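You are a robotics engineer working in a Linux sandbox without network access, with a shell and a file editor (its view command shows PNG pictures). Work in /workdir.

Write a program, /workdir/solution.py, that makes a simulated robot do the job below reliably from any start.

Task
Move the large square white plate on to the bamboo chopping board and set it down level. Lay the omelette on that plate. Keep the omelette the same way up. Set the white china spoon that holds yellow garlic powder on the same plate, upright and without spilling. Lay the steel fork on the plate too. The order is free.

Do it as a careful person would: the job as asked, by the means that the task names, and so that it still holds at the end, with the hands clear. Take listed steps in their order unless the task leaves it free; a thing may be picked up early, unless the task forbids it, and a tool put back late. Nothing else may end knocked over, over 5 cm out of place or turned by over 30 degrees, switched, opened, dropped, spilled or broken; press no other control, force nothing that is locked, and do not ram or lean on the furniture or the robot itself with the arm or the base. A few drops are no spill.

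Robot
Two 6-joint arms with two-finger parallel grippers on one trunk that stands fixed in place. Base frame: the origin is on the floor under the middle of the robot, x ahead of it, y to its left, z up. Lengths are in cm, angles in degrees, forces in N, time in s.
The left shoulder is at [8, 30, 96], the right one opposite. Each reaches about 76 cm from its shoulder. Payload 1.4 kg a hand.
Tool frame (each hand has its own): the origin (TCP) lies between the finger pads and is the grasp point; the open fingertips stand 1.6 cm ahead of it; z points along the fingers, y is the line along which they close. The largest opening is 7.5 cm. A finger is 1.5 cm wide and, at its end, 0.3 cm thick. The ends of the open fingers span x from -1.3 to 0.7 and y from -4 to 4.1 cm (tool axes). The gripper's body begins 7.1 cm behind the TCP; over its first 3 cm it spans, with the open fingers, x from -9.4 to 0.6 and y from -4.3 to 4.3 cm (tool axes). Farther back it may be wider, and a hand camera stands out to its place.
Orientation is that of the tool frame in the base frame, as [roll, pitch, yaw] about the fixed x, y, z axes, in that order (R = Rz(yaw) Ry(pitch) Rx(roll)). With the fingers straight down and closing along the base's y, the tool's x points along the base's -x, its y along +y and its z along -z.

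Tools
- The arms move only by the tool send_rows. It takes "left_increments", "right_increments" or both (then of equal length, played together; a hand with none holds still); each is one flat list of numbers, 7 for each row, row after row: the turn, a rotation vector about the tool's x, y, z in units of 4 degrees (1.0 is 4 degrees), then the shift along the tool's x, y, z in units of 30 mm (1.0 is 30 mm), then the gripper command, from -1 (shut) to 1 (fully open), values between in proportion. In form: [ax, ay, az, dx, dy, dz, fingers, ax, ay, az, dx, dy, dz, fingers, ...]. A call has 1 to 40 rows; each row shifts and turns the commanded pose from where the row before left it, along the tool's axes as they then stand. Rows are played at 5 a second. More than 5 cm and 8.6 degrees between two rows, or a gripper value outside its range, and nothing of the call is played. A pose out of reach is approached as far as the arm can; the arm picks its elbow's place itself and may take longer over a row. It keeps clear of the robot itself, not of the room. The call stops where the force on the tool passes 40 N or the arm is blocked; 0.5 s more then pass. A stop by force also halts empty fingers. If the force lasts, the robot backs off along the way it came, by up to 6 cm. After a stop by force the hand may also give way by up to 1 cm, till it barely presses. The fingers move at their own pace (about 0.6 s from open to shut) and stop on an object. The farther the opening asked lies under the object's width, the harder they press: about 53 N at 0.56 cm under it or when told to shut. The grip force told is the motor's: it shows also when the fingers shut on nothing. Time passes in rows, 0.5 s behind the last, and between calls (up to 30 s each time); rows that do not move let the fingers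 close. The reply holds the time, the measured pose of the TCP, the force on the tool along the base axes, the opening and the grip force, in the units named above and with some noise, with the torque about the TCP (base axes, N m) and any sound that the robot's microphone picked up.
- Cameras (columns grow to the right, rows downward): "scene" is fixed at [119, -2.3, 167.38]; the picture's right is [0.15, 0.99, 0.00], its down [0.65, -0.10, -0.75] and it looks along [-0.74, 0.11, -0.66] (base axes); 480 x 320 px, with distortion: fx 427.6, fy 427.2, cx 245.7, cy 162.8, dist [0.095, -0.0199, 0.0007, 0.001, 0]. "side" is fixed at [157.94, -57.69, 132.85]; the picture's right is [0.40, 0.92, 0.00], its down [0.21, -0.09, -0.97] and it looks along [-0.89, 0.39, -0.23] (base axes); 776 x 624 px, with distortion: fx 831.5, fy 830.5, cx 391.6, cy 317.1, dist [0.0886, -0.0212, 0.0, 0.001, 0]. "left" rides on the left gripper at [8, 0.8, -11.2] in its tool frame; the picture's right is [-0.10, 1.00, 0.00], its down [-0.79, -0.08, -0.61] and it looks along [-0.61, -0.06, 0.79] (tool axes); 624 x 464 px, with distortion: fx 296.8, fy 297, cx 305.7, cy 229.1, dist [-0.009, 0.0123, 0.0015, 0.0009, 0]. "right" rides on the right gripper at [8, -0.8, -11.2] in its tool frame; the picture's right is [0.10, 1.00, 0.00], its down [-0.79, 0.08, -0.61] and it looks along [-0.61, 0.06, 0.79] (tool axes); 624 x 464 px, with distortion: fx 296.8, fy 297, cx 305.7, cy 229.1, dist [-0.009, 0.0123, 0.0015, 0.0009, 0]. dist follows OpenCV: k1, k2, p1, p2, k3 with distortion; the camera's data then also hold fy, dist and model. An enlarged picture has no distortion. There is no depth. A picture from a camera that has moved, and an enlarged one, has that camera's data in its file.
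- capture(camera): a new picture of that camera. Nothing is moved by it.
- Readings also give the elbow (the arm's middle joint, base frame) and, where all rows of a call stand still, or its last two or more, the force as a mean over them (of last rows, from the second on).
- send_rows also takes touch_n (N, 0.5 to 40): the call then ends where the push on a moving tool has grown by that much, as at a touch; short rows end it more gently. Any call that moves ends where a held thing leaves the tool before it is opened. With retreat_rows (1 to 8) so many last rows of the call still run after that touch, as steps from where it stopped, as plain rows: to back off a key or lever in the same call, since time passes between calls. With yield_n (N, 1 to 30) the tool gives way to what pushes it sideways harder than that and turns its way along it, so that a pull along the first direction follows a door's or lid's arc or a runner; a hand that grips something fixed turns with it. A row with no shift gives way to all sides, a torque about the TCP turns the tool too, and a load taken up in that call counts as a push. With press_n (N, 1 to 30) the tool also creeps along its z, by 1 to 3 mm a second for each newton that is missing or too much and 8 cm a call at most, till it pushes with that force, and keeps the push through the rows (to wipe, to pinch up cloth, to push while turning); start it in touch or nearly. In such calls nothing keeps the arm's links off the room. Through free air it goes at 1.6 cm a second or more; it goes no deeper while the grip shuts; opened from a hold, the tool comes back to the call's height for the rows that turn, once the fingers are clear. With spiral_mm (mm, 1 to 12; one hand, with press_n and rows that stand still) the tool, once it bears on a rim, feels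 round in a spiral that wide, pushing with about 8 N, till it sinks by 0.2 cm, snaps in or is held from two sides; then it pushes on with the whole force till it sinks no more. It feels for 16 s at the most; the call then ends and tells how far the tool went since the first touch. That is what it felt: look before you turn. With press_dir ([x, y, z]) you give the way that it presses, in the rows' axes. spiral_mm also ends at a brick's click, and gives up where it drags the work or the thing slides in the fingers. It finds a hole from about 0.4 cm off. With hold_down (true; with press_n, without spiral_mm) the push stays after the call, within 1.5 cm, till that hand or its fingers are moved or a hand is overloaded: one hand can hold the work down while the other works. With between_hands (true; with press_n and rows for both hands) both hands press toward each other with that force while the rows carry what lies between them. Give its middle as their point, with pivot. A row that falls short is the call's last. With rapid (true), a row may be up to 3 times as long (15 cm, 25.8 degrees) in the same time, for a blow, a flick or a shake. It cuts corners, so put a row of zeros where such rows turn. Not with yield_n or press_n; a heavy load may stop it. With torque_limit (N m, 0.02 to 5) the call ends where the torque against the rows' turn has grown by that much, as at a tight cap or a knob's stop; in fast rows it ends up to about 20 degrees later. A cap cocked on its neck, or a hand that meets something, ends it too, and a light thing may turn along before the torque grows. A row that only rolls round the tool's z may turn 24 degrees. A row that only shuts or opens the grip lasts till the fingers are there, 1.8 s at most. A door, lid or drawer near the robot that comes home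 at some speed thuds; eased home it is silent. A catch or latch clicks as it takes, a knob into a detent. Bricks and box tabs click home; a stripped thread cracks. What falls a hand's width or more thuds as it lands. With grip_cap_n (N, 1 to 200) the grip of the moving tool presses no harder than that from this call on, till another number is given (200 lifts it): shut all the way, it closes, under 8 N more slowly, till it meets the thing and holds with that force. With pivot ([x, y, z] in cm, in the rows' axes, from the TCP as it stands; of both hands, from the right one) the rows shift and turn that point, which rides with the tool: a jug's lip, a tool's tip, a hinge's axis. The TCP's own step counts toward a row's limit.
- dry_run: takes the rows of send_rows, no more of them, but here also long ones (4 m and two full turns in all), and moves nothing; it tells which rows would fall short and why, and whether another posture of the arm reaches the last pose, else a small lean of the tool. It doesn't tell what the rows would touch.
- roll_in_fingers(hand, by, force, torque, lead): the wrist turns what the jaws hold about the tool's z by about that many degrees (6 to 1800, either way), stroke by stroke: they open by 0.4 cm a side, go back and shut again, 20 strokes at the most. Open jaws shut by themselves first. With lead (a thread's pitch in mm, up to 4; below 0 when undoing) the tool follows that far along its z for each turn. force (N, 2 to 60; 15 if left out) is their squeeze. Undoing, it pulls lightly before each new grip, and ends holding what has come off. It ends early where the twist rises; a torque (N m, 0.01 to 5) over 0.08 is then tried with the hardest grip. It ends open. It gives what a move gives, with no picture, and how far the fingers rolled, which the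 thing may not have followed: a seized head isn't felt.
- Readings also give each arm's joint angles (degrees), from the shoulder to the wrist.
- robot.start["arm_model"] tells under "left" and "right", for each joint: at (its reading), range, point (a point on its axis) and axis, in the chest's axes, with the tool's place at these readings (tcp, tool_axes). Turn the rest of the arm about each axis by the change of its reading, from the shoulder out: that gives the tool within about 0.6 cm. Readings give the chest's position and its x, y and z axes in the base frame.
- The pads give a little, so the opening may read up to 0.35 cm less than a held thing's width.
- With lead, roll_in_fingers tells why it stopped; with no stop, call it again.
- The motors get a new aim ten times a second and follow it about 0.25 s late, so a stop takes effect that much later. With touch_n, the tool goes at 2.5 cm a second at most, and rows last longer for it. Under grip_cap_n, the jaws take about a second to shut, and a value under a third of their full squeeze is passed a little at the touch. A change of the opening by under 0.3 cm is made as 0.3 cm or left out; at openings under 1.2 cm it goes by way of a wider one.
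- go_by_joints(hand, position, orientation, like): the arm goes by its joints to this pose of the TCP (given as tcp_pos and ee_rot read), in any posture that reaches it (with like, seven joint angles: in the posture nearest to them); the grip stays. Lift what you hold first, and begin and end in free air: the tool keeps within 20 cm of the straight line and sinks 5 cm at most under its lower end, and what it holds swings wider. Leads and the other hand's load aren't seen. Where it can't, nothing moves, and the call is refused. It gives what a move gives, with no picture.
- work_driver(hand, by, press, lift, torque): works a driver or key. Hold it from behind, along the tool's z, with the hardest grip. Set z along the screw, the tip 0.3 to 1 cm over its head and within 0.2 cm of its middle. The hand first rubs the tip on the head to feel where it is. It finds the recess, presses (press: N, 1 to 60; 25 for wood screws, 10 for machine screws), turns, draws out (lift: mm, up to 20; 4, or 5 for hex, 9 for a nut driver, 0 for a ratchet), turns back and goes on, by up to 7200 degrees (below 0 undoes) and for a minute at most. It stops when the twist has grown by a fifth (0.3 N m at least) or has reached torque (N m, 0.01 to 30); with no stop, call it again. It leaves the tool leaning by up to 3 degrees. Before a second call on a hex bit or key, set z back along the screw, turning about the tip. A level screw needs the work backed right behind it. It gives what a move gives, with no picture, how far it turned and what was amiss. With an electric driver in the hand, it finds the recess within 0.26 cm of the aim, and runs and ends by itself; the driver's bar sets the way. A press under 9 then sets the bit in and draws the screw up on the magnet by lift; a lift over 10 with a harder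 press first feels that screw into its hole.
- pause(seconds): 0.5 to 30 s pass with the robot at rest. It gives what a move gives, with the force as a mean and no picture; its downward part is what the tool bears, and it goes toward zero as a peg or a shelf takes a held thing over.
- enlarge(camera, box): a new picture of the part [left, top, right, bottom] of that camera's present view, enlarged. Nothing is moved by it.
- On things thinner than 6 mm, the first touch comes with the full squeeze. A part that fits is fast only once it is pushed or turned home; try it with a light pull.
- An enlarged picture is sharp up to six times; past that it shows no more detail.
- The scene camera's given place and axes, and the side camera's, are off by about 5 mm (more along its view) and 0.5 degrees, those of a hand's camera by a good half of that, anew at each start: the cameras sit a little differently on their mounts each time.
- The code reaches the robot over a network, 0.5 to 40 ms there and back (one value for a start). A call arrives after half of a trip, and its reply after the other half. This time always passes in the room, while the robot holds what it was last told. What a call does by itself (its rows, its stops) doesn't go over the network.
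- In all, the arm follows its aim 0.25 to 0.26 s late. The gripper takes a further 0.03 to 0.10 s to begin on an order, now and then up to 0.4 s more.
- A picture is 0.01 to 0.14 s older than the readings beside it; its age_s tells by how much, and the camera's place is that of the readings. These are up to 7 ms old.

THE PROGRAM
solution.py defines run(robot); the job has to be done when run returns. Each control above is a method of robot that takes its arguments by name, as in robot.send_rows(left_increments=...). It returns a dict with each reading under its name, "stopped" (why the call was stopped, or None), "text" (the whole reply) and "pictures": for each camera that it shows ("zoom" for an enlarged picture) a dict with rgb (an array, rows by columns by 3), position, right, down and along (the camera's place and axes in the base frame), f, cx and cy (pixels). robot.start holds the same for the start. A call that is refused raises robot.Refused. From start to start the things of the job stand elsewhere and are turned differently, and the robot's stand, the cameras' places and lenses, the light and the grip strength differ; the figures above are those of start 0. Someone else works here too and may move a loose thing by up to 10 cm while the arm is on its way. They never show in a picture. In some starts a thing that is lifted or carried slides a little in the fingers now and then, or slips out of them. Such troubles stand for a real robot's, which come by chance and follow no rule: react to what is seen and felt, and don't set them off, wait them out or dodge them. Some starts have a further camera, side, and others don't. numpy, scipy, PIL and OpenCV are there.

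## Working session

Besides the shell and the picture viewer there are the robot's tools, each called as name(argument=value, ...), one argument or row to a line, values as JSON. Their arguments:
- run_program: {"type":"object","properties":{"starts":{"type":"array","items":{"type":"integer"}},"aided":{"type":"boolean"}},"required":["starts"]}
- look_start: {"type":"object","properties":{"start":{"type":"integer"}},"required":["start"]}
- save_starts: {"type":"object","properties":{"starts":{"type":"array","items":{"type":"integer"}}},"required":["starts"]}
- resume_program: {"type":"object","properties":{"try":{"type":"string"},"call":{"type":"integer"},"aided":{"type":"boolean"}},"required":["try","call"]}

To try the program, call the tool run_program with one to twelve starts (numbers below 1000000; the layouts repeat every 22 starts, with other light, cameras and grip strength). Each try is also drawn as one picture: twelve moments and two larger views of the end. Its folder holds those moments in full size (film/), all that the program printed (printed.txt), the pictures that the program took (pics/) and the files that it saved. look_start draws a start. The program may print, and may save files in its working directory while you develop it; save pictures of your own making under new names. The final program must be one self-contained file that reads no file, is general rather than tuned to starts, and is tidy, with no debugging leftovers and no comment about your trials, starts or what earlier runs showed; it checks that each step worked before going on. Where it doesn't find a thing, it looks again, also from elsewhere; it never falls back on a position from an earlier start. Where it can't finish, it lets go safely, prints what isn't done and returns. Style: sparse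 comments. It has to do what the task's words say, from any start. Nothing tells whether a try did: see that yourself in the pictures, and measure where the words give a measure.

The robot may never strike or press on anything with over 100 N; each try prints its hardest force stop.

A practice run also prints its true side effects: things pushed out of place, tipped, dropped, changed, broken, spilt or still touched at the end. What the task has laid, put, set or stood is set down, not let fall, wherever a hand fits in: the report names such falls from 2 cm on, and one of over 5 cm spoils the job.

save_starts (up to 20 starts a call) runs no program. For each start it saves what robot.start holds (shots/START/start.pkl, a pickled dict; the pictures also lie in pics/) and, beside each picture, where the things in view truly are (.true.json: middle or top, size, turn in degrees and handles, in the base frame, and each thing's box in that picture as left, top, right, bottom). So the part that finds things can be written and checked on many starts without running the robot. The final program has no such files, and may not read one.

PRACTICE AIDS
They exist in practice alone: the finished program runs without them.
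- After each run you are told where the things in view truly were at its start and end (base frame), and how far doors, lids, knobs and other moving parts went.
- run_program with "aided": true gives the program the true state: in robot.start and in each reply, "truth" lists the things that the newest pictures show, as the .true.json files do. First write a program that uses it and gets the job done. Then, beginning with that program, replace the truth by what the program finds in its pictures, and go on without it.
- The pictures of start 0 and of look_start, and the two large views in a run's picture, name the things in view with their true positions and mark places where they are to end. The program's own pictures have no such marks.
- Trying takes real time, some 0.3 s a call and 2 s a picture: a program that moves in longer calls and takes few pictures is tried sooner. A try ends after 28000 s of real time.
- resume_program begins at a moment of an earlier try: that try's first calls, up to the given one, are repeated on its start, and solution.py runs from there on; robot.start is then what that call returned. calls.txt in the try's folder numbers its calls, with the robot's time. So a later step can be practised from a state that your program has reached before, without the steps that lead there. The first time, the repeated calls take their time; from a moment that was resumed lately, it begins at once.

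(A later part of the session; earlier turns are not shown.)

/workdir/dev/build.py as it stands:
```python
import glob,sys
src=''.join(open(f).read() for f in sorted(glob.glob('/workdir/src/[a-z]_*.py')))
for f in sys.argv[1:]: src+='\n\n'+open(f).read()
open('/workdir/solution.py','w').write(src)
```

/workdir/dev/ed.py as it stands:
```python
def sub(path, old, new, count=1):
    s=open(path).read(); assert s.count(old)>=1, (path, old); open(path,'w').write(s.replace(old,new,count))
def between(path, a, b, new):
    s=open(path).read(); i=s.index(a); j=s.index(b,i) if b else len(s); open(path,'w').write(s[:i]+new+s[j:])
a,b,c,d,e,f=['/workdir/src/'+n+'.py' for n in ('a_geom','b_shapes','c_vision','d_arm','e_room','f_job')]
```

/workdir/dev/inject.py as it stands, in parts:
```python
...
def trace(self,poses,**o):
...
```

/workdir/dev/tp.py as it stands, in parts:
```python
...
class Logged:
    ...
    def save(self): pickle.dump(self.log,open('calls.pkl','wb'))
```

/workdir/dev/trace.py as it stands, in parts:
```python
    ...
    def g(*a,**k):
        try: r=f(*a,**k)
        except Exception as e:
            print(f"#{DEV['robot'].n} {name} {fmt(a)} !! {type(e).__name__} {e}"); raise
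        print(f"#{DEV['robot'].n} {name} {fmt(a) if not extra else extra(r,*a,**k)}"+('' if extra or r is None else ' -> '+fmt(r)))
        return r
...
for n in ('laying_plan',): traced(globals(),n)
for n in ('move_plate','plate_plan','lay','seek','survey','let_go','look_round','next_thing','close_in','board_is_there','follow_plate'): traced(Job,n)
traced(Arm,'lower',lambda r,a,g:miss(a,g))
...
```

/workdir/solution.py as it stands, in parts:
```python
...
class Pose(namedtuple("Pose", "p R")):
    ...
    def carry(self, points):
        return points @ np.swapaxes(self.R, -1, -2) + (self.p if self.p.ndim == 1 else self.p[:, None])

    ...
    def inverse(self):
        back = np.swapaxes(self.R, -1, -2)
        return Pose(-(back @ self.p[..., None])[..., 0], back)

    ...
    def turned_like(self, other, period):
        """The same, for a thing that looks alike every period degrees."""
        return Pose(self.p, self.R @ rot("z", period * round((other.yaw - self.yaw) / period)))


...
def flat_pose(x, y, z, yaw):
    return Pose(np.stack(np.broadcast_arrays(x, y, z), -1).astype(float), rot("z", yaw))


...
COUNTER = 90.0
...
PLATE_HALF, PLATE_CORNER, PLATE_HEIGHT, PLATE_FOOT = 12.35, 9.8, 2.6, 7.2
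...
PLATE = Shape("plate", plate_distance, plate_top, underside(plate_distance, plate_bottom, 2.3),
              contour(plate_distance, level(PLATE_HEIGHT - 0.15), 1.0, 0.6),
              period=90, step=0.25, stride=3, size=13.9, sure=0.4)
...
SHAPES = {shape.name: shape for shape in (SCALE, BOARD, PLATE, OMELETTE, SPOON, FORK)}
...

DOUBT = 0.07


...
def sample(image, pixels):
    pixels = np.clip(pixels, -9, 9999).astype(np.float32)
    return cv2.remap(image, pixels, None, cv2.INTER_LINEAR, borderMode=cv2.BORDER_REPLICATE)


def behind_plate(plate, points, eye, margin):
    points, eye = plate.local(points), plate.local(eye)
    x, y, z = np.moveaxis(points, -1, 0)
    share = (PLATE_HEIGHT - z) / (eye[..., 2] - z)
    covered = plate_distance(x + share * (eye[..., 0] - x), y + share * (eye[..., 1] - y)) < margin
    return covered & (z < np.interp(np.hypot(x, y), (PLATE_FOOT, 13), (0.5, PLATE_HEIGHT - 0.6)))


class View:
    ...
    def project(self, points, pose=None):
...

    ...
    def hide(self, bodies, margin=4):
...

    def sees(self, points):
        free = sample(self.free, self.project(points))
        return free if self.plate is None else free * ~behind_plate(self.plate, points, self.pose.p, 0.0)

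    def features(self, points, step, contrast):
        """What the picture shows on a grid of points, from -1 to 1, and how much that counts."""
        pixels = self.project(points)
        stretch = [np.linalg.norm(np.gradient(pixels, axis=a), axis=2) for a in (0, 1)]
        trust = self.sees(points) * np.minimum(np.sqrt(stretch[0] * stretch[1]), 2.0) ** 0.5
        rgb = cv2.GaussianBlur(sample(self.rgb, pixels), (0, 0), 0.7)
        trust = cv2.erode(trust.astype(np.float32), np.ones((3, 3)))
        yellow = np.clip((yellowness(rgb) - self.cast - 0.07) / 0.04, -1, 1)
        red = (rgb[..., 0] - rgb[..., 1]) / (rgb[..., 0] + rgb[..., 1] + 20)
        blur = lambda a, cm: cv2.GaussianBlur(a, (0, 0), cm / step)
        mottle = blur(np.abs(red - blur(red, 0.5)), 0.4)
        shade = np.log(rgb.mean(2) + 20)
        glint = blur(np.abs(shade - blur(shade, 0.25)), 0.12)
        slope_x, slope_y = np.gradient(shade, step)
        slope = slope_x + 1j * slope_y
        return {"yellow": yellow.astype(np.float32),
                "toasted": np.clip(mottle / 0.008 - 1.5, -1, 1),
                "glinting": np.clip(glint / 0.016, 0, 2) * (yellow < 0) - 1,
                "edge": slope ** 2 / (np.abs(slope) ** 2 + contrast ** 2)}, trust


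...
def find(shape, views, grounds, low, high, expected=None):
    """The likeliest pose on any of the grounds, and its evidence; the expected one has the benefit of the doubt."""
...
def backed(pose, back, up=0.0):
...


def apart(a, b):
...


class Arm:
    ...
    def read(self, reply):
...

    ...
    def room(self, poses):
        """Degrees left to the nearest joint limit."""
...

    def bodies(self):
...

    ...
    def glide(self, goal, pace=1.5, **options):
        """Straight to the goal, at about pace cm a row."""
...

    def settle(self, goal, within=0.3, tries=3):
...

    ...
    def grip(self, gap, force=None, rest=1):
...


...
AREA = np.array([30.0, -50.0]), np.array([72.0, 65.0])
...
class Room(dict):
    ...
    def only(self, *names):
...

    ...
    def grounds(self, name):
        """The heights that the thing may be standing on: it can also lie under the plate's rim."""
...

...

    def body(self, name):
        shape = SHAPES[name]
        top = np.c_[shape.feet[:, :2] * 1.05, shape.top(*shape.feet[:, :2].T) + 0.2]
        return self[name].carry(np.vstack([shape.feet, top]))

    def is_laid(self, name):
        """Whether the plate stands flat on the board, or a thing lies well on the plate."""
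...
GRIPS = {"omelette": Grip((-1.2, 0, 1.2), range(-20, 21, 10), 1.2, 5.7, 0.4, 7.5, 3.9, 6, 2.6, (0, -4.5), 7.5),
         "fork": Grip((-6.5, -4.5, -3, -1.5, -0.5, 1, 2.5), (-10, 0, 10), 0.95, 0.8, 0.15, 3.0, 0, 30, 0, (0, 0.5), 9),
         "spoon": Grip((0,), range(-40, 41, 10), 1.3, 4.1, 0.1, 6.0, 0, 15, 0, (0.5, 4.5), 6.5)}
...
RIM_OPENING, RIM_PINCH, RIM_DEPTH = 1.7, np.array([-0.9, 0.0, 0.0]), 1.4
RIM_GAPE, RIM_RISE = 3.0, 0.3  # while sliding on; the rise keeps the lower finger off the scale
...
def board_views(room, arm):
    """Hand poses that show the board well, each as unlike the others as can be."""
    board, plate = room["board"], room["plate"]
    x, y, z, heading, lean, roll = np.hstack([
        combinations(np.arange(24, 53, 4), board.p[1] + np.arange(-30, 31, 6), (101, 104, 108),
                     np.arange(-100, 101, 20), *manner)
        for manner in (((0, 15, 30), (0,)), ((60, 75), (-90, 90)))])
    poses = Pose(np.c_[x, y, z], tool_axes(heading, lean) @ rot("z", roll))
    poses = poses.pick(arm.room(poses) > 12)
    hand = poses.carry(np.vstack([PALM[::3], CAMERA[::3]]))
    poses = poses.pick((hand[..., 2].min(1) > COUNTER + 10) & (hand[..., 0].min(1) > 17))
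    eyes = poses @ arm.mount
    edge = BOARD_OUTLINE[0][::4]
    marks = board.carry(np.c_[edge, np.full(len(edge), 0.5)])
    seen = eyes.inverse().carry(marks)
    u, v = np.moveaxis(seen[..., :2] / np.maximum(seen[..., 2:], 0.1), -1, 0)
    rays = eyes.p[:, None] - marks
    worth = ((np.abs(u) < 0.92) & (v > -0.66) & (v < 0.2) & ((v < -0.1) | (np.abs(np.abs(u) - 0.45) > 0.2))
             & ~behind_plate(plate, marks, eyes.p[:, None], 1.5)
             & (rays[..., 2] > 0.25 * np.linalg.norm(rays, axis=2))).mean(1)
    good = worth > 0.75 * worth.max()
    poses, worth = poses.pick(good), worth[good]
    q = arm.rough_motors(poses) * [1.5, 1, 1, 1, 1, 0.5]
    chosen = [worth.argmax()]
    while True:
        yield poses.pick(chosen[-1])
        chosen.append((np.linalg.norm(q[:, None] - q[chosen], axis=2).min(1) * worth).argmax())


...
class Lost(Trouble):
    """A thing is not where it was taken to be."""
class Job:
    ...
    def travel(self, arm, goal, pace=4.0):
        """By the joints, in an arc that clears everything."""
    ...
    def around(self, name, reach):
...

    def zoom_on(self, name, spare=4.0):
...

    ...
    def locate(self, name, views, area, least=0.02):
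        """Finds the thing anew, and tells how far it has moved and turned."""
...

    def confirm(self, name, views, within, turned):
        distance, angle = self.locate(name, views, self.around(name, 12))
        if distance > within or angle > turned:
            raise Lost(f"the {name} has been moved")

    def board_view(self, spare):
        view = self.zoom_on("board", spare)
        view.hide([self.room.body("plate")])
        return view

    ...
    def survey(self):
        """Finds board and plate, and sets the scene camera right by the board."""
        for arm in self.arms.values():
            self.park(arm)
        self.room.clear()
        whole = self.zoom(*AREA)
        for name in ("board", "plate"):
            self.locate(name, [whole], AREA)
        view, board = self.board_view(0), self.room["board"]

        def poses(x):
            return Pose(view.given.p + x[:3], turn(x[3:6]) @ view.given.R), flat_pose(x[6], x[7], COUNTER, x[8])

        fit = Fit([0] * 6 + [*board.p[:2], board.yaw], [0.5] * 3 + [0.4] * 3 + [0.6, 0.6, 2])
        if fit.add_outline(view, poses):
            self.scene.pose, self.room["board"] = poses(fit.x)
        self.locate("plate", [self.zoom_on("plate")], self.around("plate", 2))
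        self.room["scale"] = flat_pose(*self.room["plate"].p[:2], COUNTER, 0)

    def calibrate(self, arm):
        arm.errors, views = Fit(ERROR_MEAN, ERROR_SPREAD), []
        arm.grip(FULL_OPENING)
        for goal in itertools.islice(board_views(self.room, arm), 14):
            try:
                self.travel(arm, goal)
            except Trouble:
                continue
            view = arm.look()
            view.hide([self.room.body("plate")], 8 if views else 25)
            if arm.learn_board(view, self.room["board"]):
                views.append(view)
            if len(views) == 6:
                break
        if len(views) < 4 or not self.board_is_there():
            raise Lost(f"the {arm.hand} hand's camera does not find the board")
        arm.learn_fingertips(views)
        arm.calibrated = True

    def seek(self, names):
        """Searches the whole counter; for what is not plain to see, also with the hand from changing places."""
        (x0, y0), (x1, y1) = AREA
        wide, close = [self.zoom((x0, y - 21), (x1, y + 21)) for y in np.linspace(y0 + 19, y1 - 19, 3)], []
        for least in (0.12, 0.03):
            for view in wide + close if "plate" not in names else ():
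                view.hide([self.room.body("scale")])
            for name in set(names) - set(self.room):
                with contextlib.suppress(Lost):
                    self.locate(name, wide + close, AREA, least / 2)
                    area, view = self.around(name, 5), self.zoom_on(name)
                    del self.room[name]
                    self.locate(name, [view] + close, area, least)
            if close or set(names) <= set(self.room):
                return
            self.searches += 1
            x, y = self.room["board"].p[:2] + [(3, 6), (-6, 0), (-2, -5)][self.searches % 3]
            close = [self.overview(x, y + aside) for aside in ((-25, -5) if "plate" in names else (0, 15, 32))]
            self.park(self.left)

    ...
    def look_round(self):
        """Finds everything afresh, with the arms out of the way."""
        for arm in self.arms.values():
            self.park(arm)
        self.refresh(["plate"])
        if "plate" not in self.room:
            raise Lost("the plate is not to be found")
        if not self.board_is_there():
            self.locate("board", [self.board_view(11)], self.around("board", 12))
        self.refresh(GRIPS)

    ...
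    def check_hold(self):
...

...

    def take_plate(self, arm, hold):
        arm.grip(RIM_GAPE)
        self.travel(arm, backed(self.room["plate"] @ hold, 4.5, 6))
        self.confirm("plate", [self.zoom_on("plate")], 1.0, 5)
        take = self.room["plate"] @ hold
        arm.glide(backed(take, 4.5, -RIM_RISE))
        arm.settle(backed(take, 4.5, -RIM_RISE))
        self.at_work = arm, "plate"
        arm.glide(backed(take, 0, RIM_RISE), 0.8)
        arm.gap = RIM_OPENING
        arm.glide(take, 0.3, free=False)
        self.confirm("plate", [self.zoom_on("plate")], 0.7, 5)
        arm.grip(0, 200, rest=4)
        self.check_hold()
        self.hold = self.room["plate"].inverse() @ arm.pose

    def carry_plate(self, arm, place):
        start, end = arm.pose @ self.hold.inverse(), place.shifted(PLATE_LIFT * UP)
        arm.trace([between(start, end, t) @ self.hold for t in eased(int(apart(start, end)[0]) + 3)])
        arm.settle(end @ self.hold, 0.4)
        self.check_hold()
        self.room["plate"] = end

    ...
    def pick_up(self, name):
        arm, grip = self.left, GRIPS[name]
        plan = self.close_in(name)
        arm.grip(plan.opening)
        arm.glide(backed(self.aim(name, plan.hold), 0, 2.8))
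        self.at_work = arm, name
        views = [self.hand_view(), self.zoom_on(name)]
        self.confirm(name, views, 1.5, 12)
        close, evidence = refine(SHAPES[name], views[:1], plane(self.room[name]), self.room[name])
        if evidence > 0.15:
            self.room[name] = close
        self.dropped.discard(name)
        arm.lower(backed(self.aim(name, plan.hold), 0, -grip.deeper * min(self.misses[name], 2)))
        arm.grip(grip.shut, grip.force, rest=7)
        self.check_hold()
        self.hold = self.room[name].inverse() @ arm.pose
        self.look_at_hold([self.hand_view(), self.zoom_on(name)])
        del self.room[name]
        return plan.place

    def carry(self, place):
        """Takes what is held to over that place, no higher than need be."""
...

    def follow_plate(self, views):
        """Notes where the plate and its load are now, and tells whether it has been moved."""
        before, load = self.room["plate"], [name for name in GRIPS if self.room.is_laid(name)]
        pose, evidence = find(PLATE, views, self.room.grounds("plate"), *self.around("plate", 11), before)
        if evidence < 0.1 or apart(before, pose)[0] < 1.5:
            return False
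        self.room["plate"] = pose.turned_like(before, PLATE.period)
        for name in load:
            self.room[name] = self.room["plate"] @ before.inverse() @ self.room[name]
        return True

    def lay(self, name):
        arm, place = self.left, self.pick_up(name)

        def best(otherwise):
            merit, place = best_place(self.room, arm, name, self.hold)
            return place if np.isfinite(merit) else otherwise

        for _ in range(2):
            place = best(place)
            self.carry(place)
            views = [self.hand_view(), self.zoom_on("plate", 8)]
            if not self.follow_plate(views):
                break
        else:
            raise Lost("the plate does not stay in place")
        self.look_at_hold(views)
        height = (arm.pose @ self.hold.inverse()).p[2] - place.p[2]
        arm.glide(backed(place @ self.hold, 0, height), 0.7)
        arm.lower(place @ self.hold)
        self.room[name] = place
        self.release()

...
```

```bash
cd /workdir; grep -n "body(" src/*.py dev/tp.py dev/trace.py dev/inject.py; python3 - <<'E'
exec(open('dev/ed.py').read())
sub(c,"DOUBT = 0.07\n","DOUBT, GLARE = 0.07, 246\n")
sub(c,"""        trust = cv2.erode(trust.astype(np.float32), np.ones((3, 3)))
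""","""        trust = cv2.erode((trust * np.where(rgb.min(2) > GLARE, 0.25, 1)).astype(np.float32), np.ones((3, 3)))
""")
sub(e,"""    def body(self, name):
        shape = SHAPES[name]
        top = np.c_[shape.feet[:, :2] * 1.05, shape.top(*shape.feet[:, :2].T) + 0.2]
        return self[name].carry(np.vstack([shape.feet, top]))
""","""    def bodies(self, *names):
        for name, pose in self.only(*names).items():
            feet = SHAPES[name].feet
            yield pose.carry(np.vstack([feet, np.c_[feet[:, :2] * 1.05, SHAPES[name].top(*feet[:, :2].T) + 0.2]]))
""")
sub(e,"""    board, plate = room["board"], room["plate"]
    x, y, z, heading""","""    board = room["board"]
    x, y, z, heading""")
sub(e,"""             & ~behind_plate(plate, marks, eyes.p[:, None], 1.5)
""","""             & clear_of_plate(room.get("plate"), marks, eyes.p[:, None], 1.5)
""")
sub(c,"""def behind_plate(plate, points, eye, margin):
    points, eye""","""def clear_of_plate(plate, points, eye, margin):
    if plate is None:
        return True
    points, eye""")
sub(c,"""    return covered & (z < np.interp(np.hypot(x, y), (PLATE_FOOT, 13), (0.5, PLATE_HEIGHT - 0.6)))
""","""    return ~covered | (z >= np.interp(np.hypot(x, y), (PLATE_FOOT, 13), (0.5, PLATE_HEIGHT - 0.6)))
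""")
sub(c,"""        free = sample(self.free, self.project(points))
        return free if self.plate is None else free * ~behind_plate(self.plate, points, self.pose.p, 0.0)
""","""        return sample(self.free, self.project(points)) * clear_of_plate(self.plate, points, self.pose.p, 0.0)
""")
sub(f,"""view.hide([self.room.body("plate")])""","""view.hide(self.room.bodies("plate"))""")
sub(f,"""view.hide([self.room.body("plate")], 8 if views else 25)""","""view.hide(self.room.bodies("plate"), 8 if views else 25)""")
sub(f,"""view.hide([self.room.body("scale")])""","""view.hide(self.room.bodies("scale"))""")
sub(f,'''        """Finds board and plate, and sets the scene camera right by the board."""''','''        """Finds the board and, if it shows, the plate, and sets the scene camera right by the board."""''')
sub(f,"""        for name in ("board", "plate"):
            self.locate(name, [whole], AREA)
""","""        self.locate("board", [whole], AREA)
        with contextlib.suppress(Lost):
            self.locate("plate", [whole], AREA)
""")
sub(f,"""        self.locate("plate", [self.zoom_on("plate")], self.around("plate", 2))
        self.room["scale"] = flat_pose(*self.room["plate"].p[:2], COUNTER, 0)
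""","")
sub(f,"""            raise Lost("the plate is not to be found")
""","""            raise Lost("the plate is not to be found")
        self.room.setdefault("scale", flat_pose(*self.room["plate"].p[:2], COUNTER, 0))
""")
# plate checks
between(f,"    def confirm(self, name, views, within, turned):","    def board_view(",'''    def plate_has_moved(self, views, within):
        """If it is seen elsewhere, notes where it and its load are now."""
        before, load = self.room["plate"], [name for name in GRIPS if self.room.is_laid(name)]
        pose, evidence = find(PLATE, views, self.room.grounds("plate"), *self.around("plate", 11), before)
        pose = pose.turned_like(before, PLATE.period)
        if evidence < 0.1 or np.less(apart(before, pose), (within, 7 * within)).all():
            return False
        self.room["plate"] = pose
        for name in load:
            self.room[name] = pose @ before.inverse() @ self.room[name]
        return True

''')
between(f,"    def follow_plate(self, views):","    def lay(self, name):","")
sub(f,"if not self.follow_plate(views):","if not self.plate_has_moved(views, 1.5):")
sub(f,"""        self.confirm(name, views, 1.5, 12)
""","""        if np.greater(self.locate(name, views, self.around(name, 12)), (1.5, 12)).any():
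            raise Lost(f"the {name} has been moved")
""")
between(f,"    def take_plate(self, arm, hold):","    def carry_plate(",'''    def check_plate(self, within):
        if self.plate_has_moved([self.zoom_on("plate")], within):
            raise Lost("the plate has been moved")

    def take_plate(self, arm, hold):
        take = self.room["plate"] @ hold
        arm.grip(RIM_GAPE)
        self.travel(arm, backed(take, 4.5, 6))
        self.check_plate(0.8)
        arm.glide(backed(take, 4.5, -RIM_RISE))
        arm.settle(backed(take, 4.5, -RIM_RISE))
        self.at_work = arm, "plate"
        arm.glide(backed(take, 0, RIM_RISE), 0.8)
        arm.gap = RIM_OPENING
        arm.glide(take, 0.3, free=False)
        self.check_plate(0.8)
        arm.grip(0, 200, rest=4)
        self.check_hold()
        self.hold = self.room["plate"].inverse() @ arm.pose

''')
sub(f,"def check_plate(self, within):","def check_plate(self):")
sub(f,'''[self.zoom_on("plate")], within):''','''[self.zoom_on("plate")], 0.8):''')
sub(f,"self.check_plate(0.8)","self.check_plate()",2)
sub('/workdir/dev/trace.py',"'follow_plate'","'plate_has_moved'")
E
grep -n "confirm\|behind_plate\|follow_plate" src/*.py dev/tp.py dev/trace.py dev/inject.py
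cat > dev/glare.py <<'E'
class Glare:
    def __init__(self,robot):
        self.r=robot; self.Refused=robot.Refused; s=robot.start
        p=s['pictures']['scene']['rgb']; top=np.percentile(p,80)
        self.gain=1.0 if (p.min(2)>247).mean()>0.33 else 345/top
        self.start=dict(s,pictures=dict(s['pictures'],scene=self.burn(s['pictures']['scene'])))
    def burn(self,p): return dict(p,rgb=np.clip(p['rgb']*self.gain,0,255).astype(np.uint8))
    def __getattr__(self,name):
        f=getattr(self.r,name)
        def call(**k):
            r=f(**k)
            if name=='enlarge': r=dict(r,pictures=dict(zoom=self.burn(r['pictures']['zoom'])))
            return r
        return call
_run_g=run
def run(robot): _run_g(Glare(robot))
E
python3 dev/build.py dev/tp.py dev/trace.py dev/glare.py; python3 - <<'E'
import pickle,numpy as np
from PIL import Image
import solution as S
M=Image.new('RGB',(1440,640))
class R: Refused=Exception
for k,s in enumerate((318,400,401,402,403,404)):
    r=R(); r.start=pickle.load(open(f'shots/{s}/start.pkl','rb')); g=S.Glare(r); a=g.start['pictures']['scene']['rgb']; print(s,s%22,round(g.gain,2),(a.min(2)>247).mean().round(2))
    M.paste(Image.fromarray(a),(k%3*480,k//3*320))
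M.save('/tmp/s1.png')
E
```

```text
src/e_room.py:44:    def body(self, name):
src/f_job.py:108:        view.hide([self.room.body("plate")])
src/f_job.py:142:            view.hide([self.room.body("plate")], 8 if views else 25)
src/f_job.py:158:                view.hide([self.room.body("scale")])
318 10 1.0 0.37
400 4 1.59 0.39
401 5 1.53 0.39
402 6 1.61 0.36
403 7 1.8 0.41
404 8 1.7 0.33
```

View /tmp/s1.png

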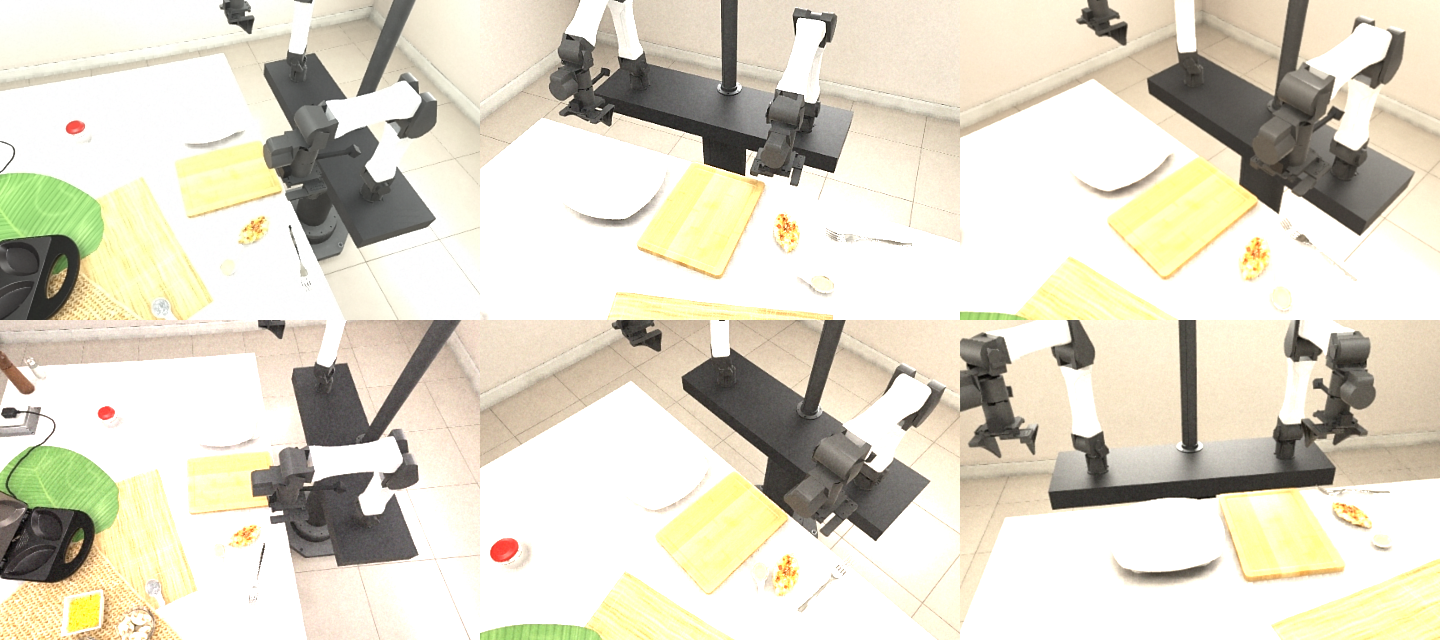

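```bash
cd /workdir; ls; ls runs | tail -20; wc -l src/*.py; cat dev/glare.py; cat dev/build.py
```

```text
dev
pics
runs
shots
solution.py
src
start0
viz
032_start307
032_start309
032_start311
033_start312
033_start313
033_start314
033_start315
033_start316
033_start317
033_start318
033_start319
033_start320
033_start321
033_start322
039_start19
039_start436
039_start448
039_start485
039_start489
039_start491
  154 src/a_geom.py
  162 src/b_shapes.py
  281 src/c_vision.py
  210 src/d_arm.py
  236 src/e_room.py
  446 src/f_job.py
 1489 total
class Glare:
    def __init__(self,robot):
        self.r=robot; self.Refused=robot.Refused; s=robot.start
        p=s['pictures']['scene']['rgb']; top=np.percentile(p,80)
        self.gain=1.0 if (p.min(2)>247).mean()>0.33 else 345/top
        self.start=dict(s,pictures=dict(s['pictures'],scene=self.burn(s['pictures']['scene'])))
    def burn(self,p): return dict(p,rgb=np.clip(p['rgb']*self.gain,0,255).astype(np.uint8))
    def __getattr__(self,name):
        f=getattr(self.r,name)
        def call(**k):
            r=f(**k)
            if name=='enlarge': r=dict(r,pictures=dict(zoom=self.burn(r['pictures']['zoom'])))
            return r
        return call
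_run_g=run
def run(robot): _run_g(Glare(robot))
import glob,sys
src=''.join(open(f).read() for f in sorted(glob.glob('/workdir/src/[a-z]_*.py')))
for f in sys.argv[1:]: src+='\n\n'+open(f).read()
open('/workdir/solution.py','w').write(src)
```

```bash
cd /workdir; cat src/a_geom.py src/b_shapes.py
```

```text
"""Moves the plate on to the chopping board and lays omelette, garlic spoon and fork on it.

Lengths are in cm and angles in degrees. The board is the measure of everything: the scene
camera finds it, and each arm is calibrated on it with its own camera.
"""
import contextlib
import itertools
from collections import Counter, namedtuple

import cv2
import numpy as np
from scipy import ndimage
from scipy.optimize import least_squares
from scipy.spatial.transform import Rotation


class Trouble(Exception):
    """A step did not work."""


# ---------------------------------------------------------------- geometry

UP = np.array([0.0, 0.0, 1.0])


class Pose(namedtuple("Pose", "p R")):
    """A place and its axes, or a stack of them."""

    def carry(self, points):
        return points @ np.swapaxes(self.R, -1, -2) + (self.p if self.p.ndim == 1 else self.p[:, None])

    def local(self, points):
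        return (points - self.p) @ self.R

    def __matmul__(self, other):
        return Pose(self.p + (self.R @ other.p[..., None])[..., 0], self.R @ other.R)

    def inverse(self):
        back = np.swapaxes(self.R, -1, -2)
        return Pose(-(back @ self.p[..., None])[..., 0], back)

    def shifted(self, by):
        return Pose(self.p + by, self.R)

    def pick(self, index):
        return Pose(self.p[index], self.R[index])

    @property
    def yaw(self):
        return np.degrees(np.arctan2(self.R[..., 1, 0], self.R[..., 0, 0]))

    def turned_like(self, other, period):
        """The same, for a thing that looks alike every period degrees."""
        return Pose(self.p, self.R @ rot("z", period * round((other.yaw - self.yaw) / period)))


def rot(axis, degrees):
    a = np.radians(np.asarray(degrees, float))
    i = "xyz".index(axis)
    j, k = (i + 1) % 3, (i + 2) % 3
    m = np.zeros(a.shape + (3, 3))
    m[..., i, i] = 1
    m[..., j, j] = m[..., k, k] = np.cos(a)
    m[..., k, j], m[..., j, k] = np.sin(a), -np.sin(a)
    return m


def turn(vector):
    return Rotation.from_rotvec(vector, degrees=True).as_matrix()


def turn_of(matrix):
    return Rotation.from_matrix(matrix).as_rotvec(degrees=True)


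def flat_pose(x, y, z, yaw):
    return Pose(np.stack(np.broadcast_arrays(x, y, z), -1).astype(float), rot("z", yaw))


def wrap(angle, period=360):
    return (angle + period / 2) % period - period / 2


def combinations(*values):
    return np.array(list(itertools.product(*values)), float).T


def tool_axes(heading, lean, bank=0.0):
    """Fingers down, leant towards the heading, and banked about it."""
    return rot("z", heading) @ rot("x", bank) @ rot("y", 180 - np.asarray(lean, float))


# ---------------------------------------------------------------- the arms' build

MOUNT = {"left": np.array([6.0, 30.0, 96.0]), "right": np.array([6.0, -30.0, 96.0])}
LINKS = np.array([26.4, 25.22, 7.4])
SHOULDER, ELBOW_SET = 2.0, 13.76
WRIST_TO_TCP = np.array([4.4, 0.0, 16.62])
JOINT_RANGE = np.array([[-140, 140], [-88, 118], [20, 175], [-88, 88], [-88, 88], [-118, 118]])
FULL_OPENING = 7.5


def skeleton(hand, q):
    """Shoulder, elbow and the two wrist joints."""
    a = np.radians(np.cumsum([q[1], q[2] - ELBOW_SET, q[3] + ELBOW_SET]))
    steps = np.vstack([[SHOULDER, 0, 0], LINKS[:, None] * np.c_[np.sin(a), 0 * a, np.cos(a)]])
    return MOUNT[hand] + np.cumsum(steps, 0) @ rot("z", q[0]).T


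def forward(hand, q):
    R = rot("z", q[0]) @ rot("y", q[1] + q[2] + q[3]) @ rot("x", q[4]) @ rot("z", q[5])
    return Pose(skeleton(hand, q)[-1] + R @ WRIST_TO_TCP, R)


def joints(hand, pose):
    w = pose.p - pose.R @ WRIST_TO_TCP - MOUNT[hand]
    swing = np.degrees(np.arctan2(w[..., 1], w[..., 0]))
    m = rot("z", -swing) @ pose.R
    pitch = np.arctan2(m[..., 0, 2], m[..., 2, 2]) % (2 * np.pi)
    upper, fore, wrist = LINKS
    r = np.hypot(w[..., 0], w[..., 1]) - SHOULDER - wrist * np.sin(pitch)
    z = w[..., 2] - wrist * np.cos(pitch)
    bend = np.arccos(np.clip((r * r + z * z - upper ** 2 - fore ** 2) / (2 * upper * fore), -1, 1))
    shoulder = np.degrees(np.arctan2(r, z) - np.arctan2(fore * np.sin(bend), upper + fore * np.cos(bend)))
    elbow = np.degrees(bend) + ELBOW_SET
    side = -np.degrees(np.arcsin(np.clip(m[..., 1, 2], -1, 1)))
    roll = np.degrees(np.arctan2(m[..., 1, 0], m[..., 1, 1]))
    return np.stack([swing, shoulder, elbow, np.degrees(pitch) - shoulder - elbow, side, roll], -1)


def slack(q):
    return np.minimum(q - JOINT_RANGE[:, 0], JOINT_RANGE[:, 1] - q).min(-1)


def finger_points(opening):
    """Points on the two fingers, in the tool frame."""
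    sections = [(1.6, -0.6, 0.28), (0.8, -1.3, 0.4), (0, -2.0, 0.52), (-0.8, -2.7, 0.65), (-1.6, -3.4, 0.8),
                (-3, -4.7, 1.35), (-4.5, -6.2, 2.0), (-6, -9.4, 2.5), (-7.5, -9.4, 2.5)]
    one = np.array([(x, opening / 2 + y, z) for z, back, thick in sections
                    for x in np.linspace(back, 0.65, 4) for y in (0, thick)])
    return [one, one * [1, -1, 1]]


def box_points(x, y, z):
    return combinations(x, y, z).T


PALM = box_points(np.linspace(-9.4, 0.6, 5), np.linspace(-4.3, 4.3, 5), (-7.1, -10.1))
MOTOR = box_points((-7.3, -4.4, -1.5), (-2.9, 0, 2.9), (-10, -15, -20))
CAMERA = box_points((-1.3, 1.3), (-2, 0, 2), (-1.3, 1.3)) @ rot("y", 37.6) + [8.7, 0, -12.2]


def hand_parts(opening):
    return finger_points(opening) + [PALM, MOTOR, CAMERA]


# ---------------------------------------------------------------- the things' shapes
# Each has its origin on what it stands on, and x along its length.

COUNTER = 90.0
BOARD_HALF, BOARD_CORNER, BOARD_HEIGHT, BOARD_BEVEL = np.array([14.9, 10.6]), 1.3, 1.75, 0.25
SCALE_REACH, SCALE_HEIGHT = 13.5, 1.8
PLATE_HALF, PLATE_CORNER, PLATE_HEIGHT, PLATE_FOOT = 12.35, 9.8, 2.6, 7.2
FORK_X = [-9.75, -9.0, -7.5, 0.0, 1.6, 2.8, 4.2, 5.6, 6.5, 8.0, 9.75]
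FORK_Z = [0.3, 0.15, 0.2, 0.95, 1.1, 0.95, 0.4, 0.1, 0.25, 0.95, 2.15]
FORK_HALF = [0.45, 0.65, 0.63, 0.38, 0.35, 0.5, 1.1, 1.25, 1.25, 1.15, 1.0]
SPOON_BOWL, SPOON_POWDER = np.array([2.65, 2.05]), np.array([2.15, 1.62])
HANDLE_X = [-6.3, -5.9, -4.3, -3.2, -2.3]
HANDLE_Z = [2.85, 2.65, 2.15, 1.7, 1.4]
HANDLE_HALF = [0.3, 0.65, 0.65, 0.8, 1.1]
OMELETTE_HALF = np.array([5.8, 2.9])


def board_distance(x, y):
    d = np.stack([np.abs(x), np.abs(y)], -1) - BOARD_HALF + BOARD_CORNER
    return np.linalg.norm(np.maximum(d, 0), axis=-1) + np.minimum(d.max(-1), 0) - BOARD_CORNER


def plate_distance(x, y):
    bulge = PLATE_HALF - PLATE_CORNER
    radius = (PLATE_CORNER ** 2 + bulge ** 2) / (2 * bulge)
    far, near = np.maximum(np.abs(x), np.abs(y)), np.minimum(np.abs(x), np.abs(y))
    return np.hypot(far + radius - PLATE_HALF, near) - radius


def plate_profile(radii, heights, edge):
    """Round as far as the last radius, and from there straight to the edge."""
    def height(x, y):
        rim = np.maximum(np.hypot(x, y) - radii[-1], 0)
        share = rim / (rim + np.maximum(-plate_distance(x, y), 1e-6))
        return np.interp(np.hypot(x, y), radii, heights) + (edge - heights[-1]) * share

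    return height


plate_top = plate_profile([6.4, 8.4], [1.0, 1.75], PLATE_HEIGHT)
plate_bottom = plate_profile([PLATE_FOOT, 7.4, 8.7], [0, 0.7, 1.42], 2.25)


def scale_distance(x, y):
    return np.maximum(np.abs(x), np.abs(y)) - SCALE_REACH


def oval_distance(x, y, half):
    k = np.hypot(x / half[0], y / half[1]) + 1e-6
    return (k - 1) * k / (np.hypot(x / half[0] ** 2, y / half[1] ** 2) + 1e-6 / half[1])


def strip_distance(x, y, stations, half):
    return np.maximum(np.abs(y) - np.interp(x, stations, half), np.maximum(stations[0] - x, x - stations[-1]))


def omelette_distance(x, y):
    a, b = OMELETTE_HALF
    radius = (a * a + b * b) / (2 * b)
    return (np.hypot(x, np.abs(y) + radius - b) - radius + oval_distance(x, y, OMELETTE_HALF)) / 2


def spoon_distance(x, y):
    return np.minimum(oval_distance(x, y, SPOON_BOWL), strip_distance(x, y, HANDLE_X, HANDLE_HALF))


def fork_distance(x, y):
    return strip_distance(x, y, FORK_X, FORK_HALF)


def outline(distance, step):
    """Evenly spaced points round a shape, anticlockwise, and their outward normals."""
    axis = np.arange(-16, 16, 0.05)
    inside = (distance(*np.meshgrid(axis, axis)) < 0).astype(np.uint8)
    line = axis[cv2.findContours(inside, cv2.RETR_EXTERNAL, cv2.CHAIN_APPROX_NONE)[0][0][::-1, 0]]
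    way = np.r_[0, np.cumsum(np.linalg.norm(np.diff(line, axis=0), axis=1))]
    points = line[np.searchsorted(way, np.arange(0, way[-1], step))]
    normals = np.stack([distance(*(points + d).T) - distance(*(points - d).T) for d in np.eye(2) * 0.05], 1)
    normals /= np.linalg.norm(normals, axis=1, keepdims=True)
    return points - normals * distance(*points.T)[:, None], normals


def patch(distance, height, feature, weight, low, high, step, along=np.isfinite):
    """Marks where the distance from the shape lies between low and high."""
    axis = np.arange(-round(18 / step), round(18 / step) + 1) * step
    x, y = combinations(axis, axis)
    keep = (distance(x, y) > low) & (distance(x, y) < high) & along(x)
    return [(a, b, float(height(a, b)), feature, weight / keep.sum()) for a, b in zip(x[keep], y[keep])]


def contour(distance, height, weight, step, along=np.isfinite):
    """Marks along the outline; their feature is the direction across the edge."""
    marks = [(x, y, float(height(x, y)), np.degrees(np.arctan2(n[1], n[0])))
             for (x, y), n in zip(*outline(distance, step)) if along(x)]
    return [mark + (weight / len(marks),) for mark in marks]


def underside(distance, bottom, step):
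    axis = np.arange(-round(18 / step), round(18 / step) + 1) * step
    x, y = combinations(axis, axis)
    x, y = np.vstack([outline(distance, step)[0], np.c_[x, y][distance(x, y) < 0]]).T
    return np.c_[x, y, bottom(x, y)]


def level(z):
    return lambda x, y: np.full(np.shape(x), z)


def spoon_top(x, y):
    return np.interp(x, HANDLE_X, HANDLE_Z)


def spoon_bottom(x, y):
    return np.clip(1.1 + 1.2 * oval_distance(x, y, SPOON_BOWL), 0, spoon_top(x, y) - 0.4)


def fork_top(x, y):
    return np.interp(x, FORK_X, FORK_Z)


def powder_distance(x, y):
    return oval_distance(x, y, SPOON_POWDER)


# A mark is (x, y, z, what is to be seen there, weight); the weights' sizes add up to one.
Shape = namedtuple("Shape", "name distance top feet marks period step stride size sure contrast",
                   defaults=[None] * 6 + [0.05])

SCALE = Shape("scale", scale_distance, level(SCALE_HEIGHT), underside(scale_distance, level(0.0), 6))
BOARD = Shape("board", board_distance, level(BOARD_HEIGHT), underside(board_distance, level(0.0), 6),
              patch(board_distance, level(1.0), "yellow", 0.15, -20, -3, 3.0)
              + patch(board_distance, level(1.0), "yellow", 0.35, -1.7, 0, 1.5)
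              + patch(board_distance, level(1.0), "yellow", -0.5, 0.5, 2.2, 1.5),
              period=180, step=0.6, stride=3, size=18.3, sure=0.65)
PLATE = Shape("plate", plate_distance, plate_top, underside(plate_distance, plate_bottom, 2.3),
              contour(plate_distance, level(PLATE_HEIGHT - 0.15), 1.0, 0.6),
              period=90, step=0.25, stride=3, size=13.9, sure=0.4)
OMELETTE = Shape("omelette", omelette_distance, level(2.3),
                 underside(omelette_distance, lambda x, y: np.maximum(0.6 + 0.6 * omelette_distance(x, y), 0), 1.0),
                 patch(omelette_distance, level(1.2), "yellow", 0.35, -1.0, 0, 0.5)
                 + patch(omelette_distance, level(1.2), "toasted", 0.3, -9, -0.7, 0.8)
                 + patch(omelette_distance, level(1.2), "yellow", -0.35, 0.1, 1.1, 0.5),
                 period=180, step=0.3, stride=4, size=5.8, sure=0.4)
SPOON = Shape("spoon", spoon_distance, spoon_top, underside(spoon_distance, spoon_bottom, 0.8),
              patch(powder_distance, level(1.1), "yellow", 0.25, -9, 0, 0.4)
              + patch(powder_distance, level(1.1), "toasted", -0.1, -9, -0.5, 0.6)
              + patch(powder_distance, level(1.1), "yellow", -0.25, 0.1, 0.7, 0.4)
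              + contour(spoon_distance, spoon_top, 0.15, 0.4, lambda x: x > -2.3)
              + contour(spoon_distance, spoon_top, 0.25, 0.3, lambda x: x <= -2.3),
              period=360, step=0.2, stride=4, size=6.4, sure=0.5)
FORK = Shape("fork", fork_distance, fork_top, underside(fork_distance, lambda x, y: fork_top(x, y) - 0.13, 0.8),
             patch(fork_distance, fork_top, "glinting", 0.15, -9, 0, 0.45, lambda x: x < 6)
             + patch(fork_distance, fork_top, "glinting", 0.18, -9, 0, 0.45, lambda x: x > 6)
             + patch(fork_distance, fork_top, "glinting", -0.07, 0.45, 1.1, 0.6, lambda x: x < 0)
             + patch(fork_distance, fork_top, "glinting", -0.12, 0.4, 1.6, 0.6, lambda x: abs(x) > 10)
             + contour(fork_distance, fork_top, 0.32, 0.5, lambda x: abs(x) < 9.2)
             + contour(fork_distance, fork_top, 0.16, 0.15, lambda x: x < -9.2),
             period=360, step=0.2, stride=2, size=9.8, sure=0.42, contrast=0.2)
SHAPES = {shape.name: shape for shape in (SCALE, BOARD, PLATE, OMELETTE, SPOON, FORK)}
BOARD_OUTLINE = outline(board_distance, 0.6)
```

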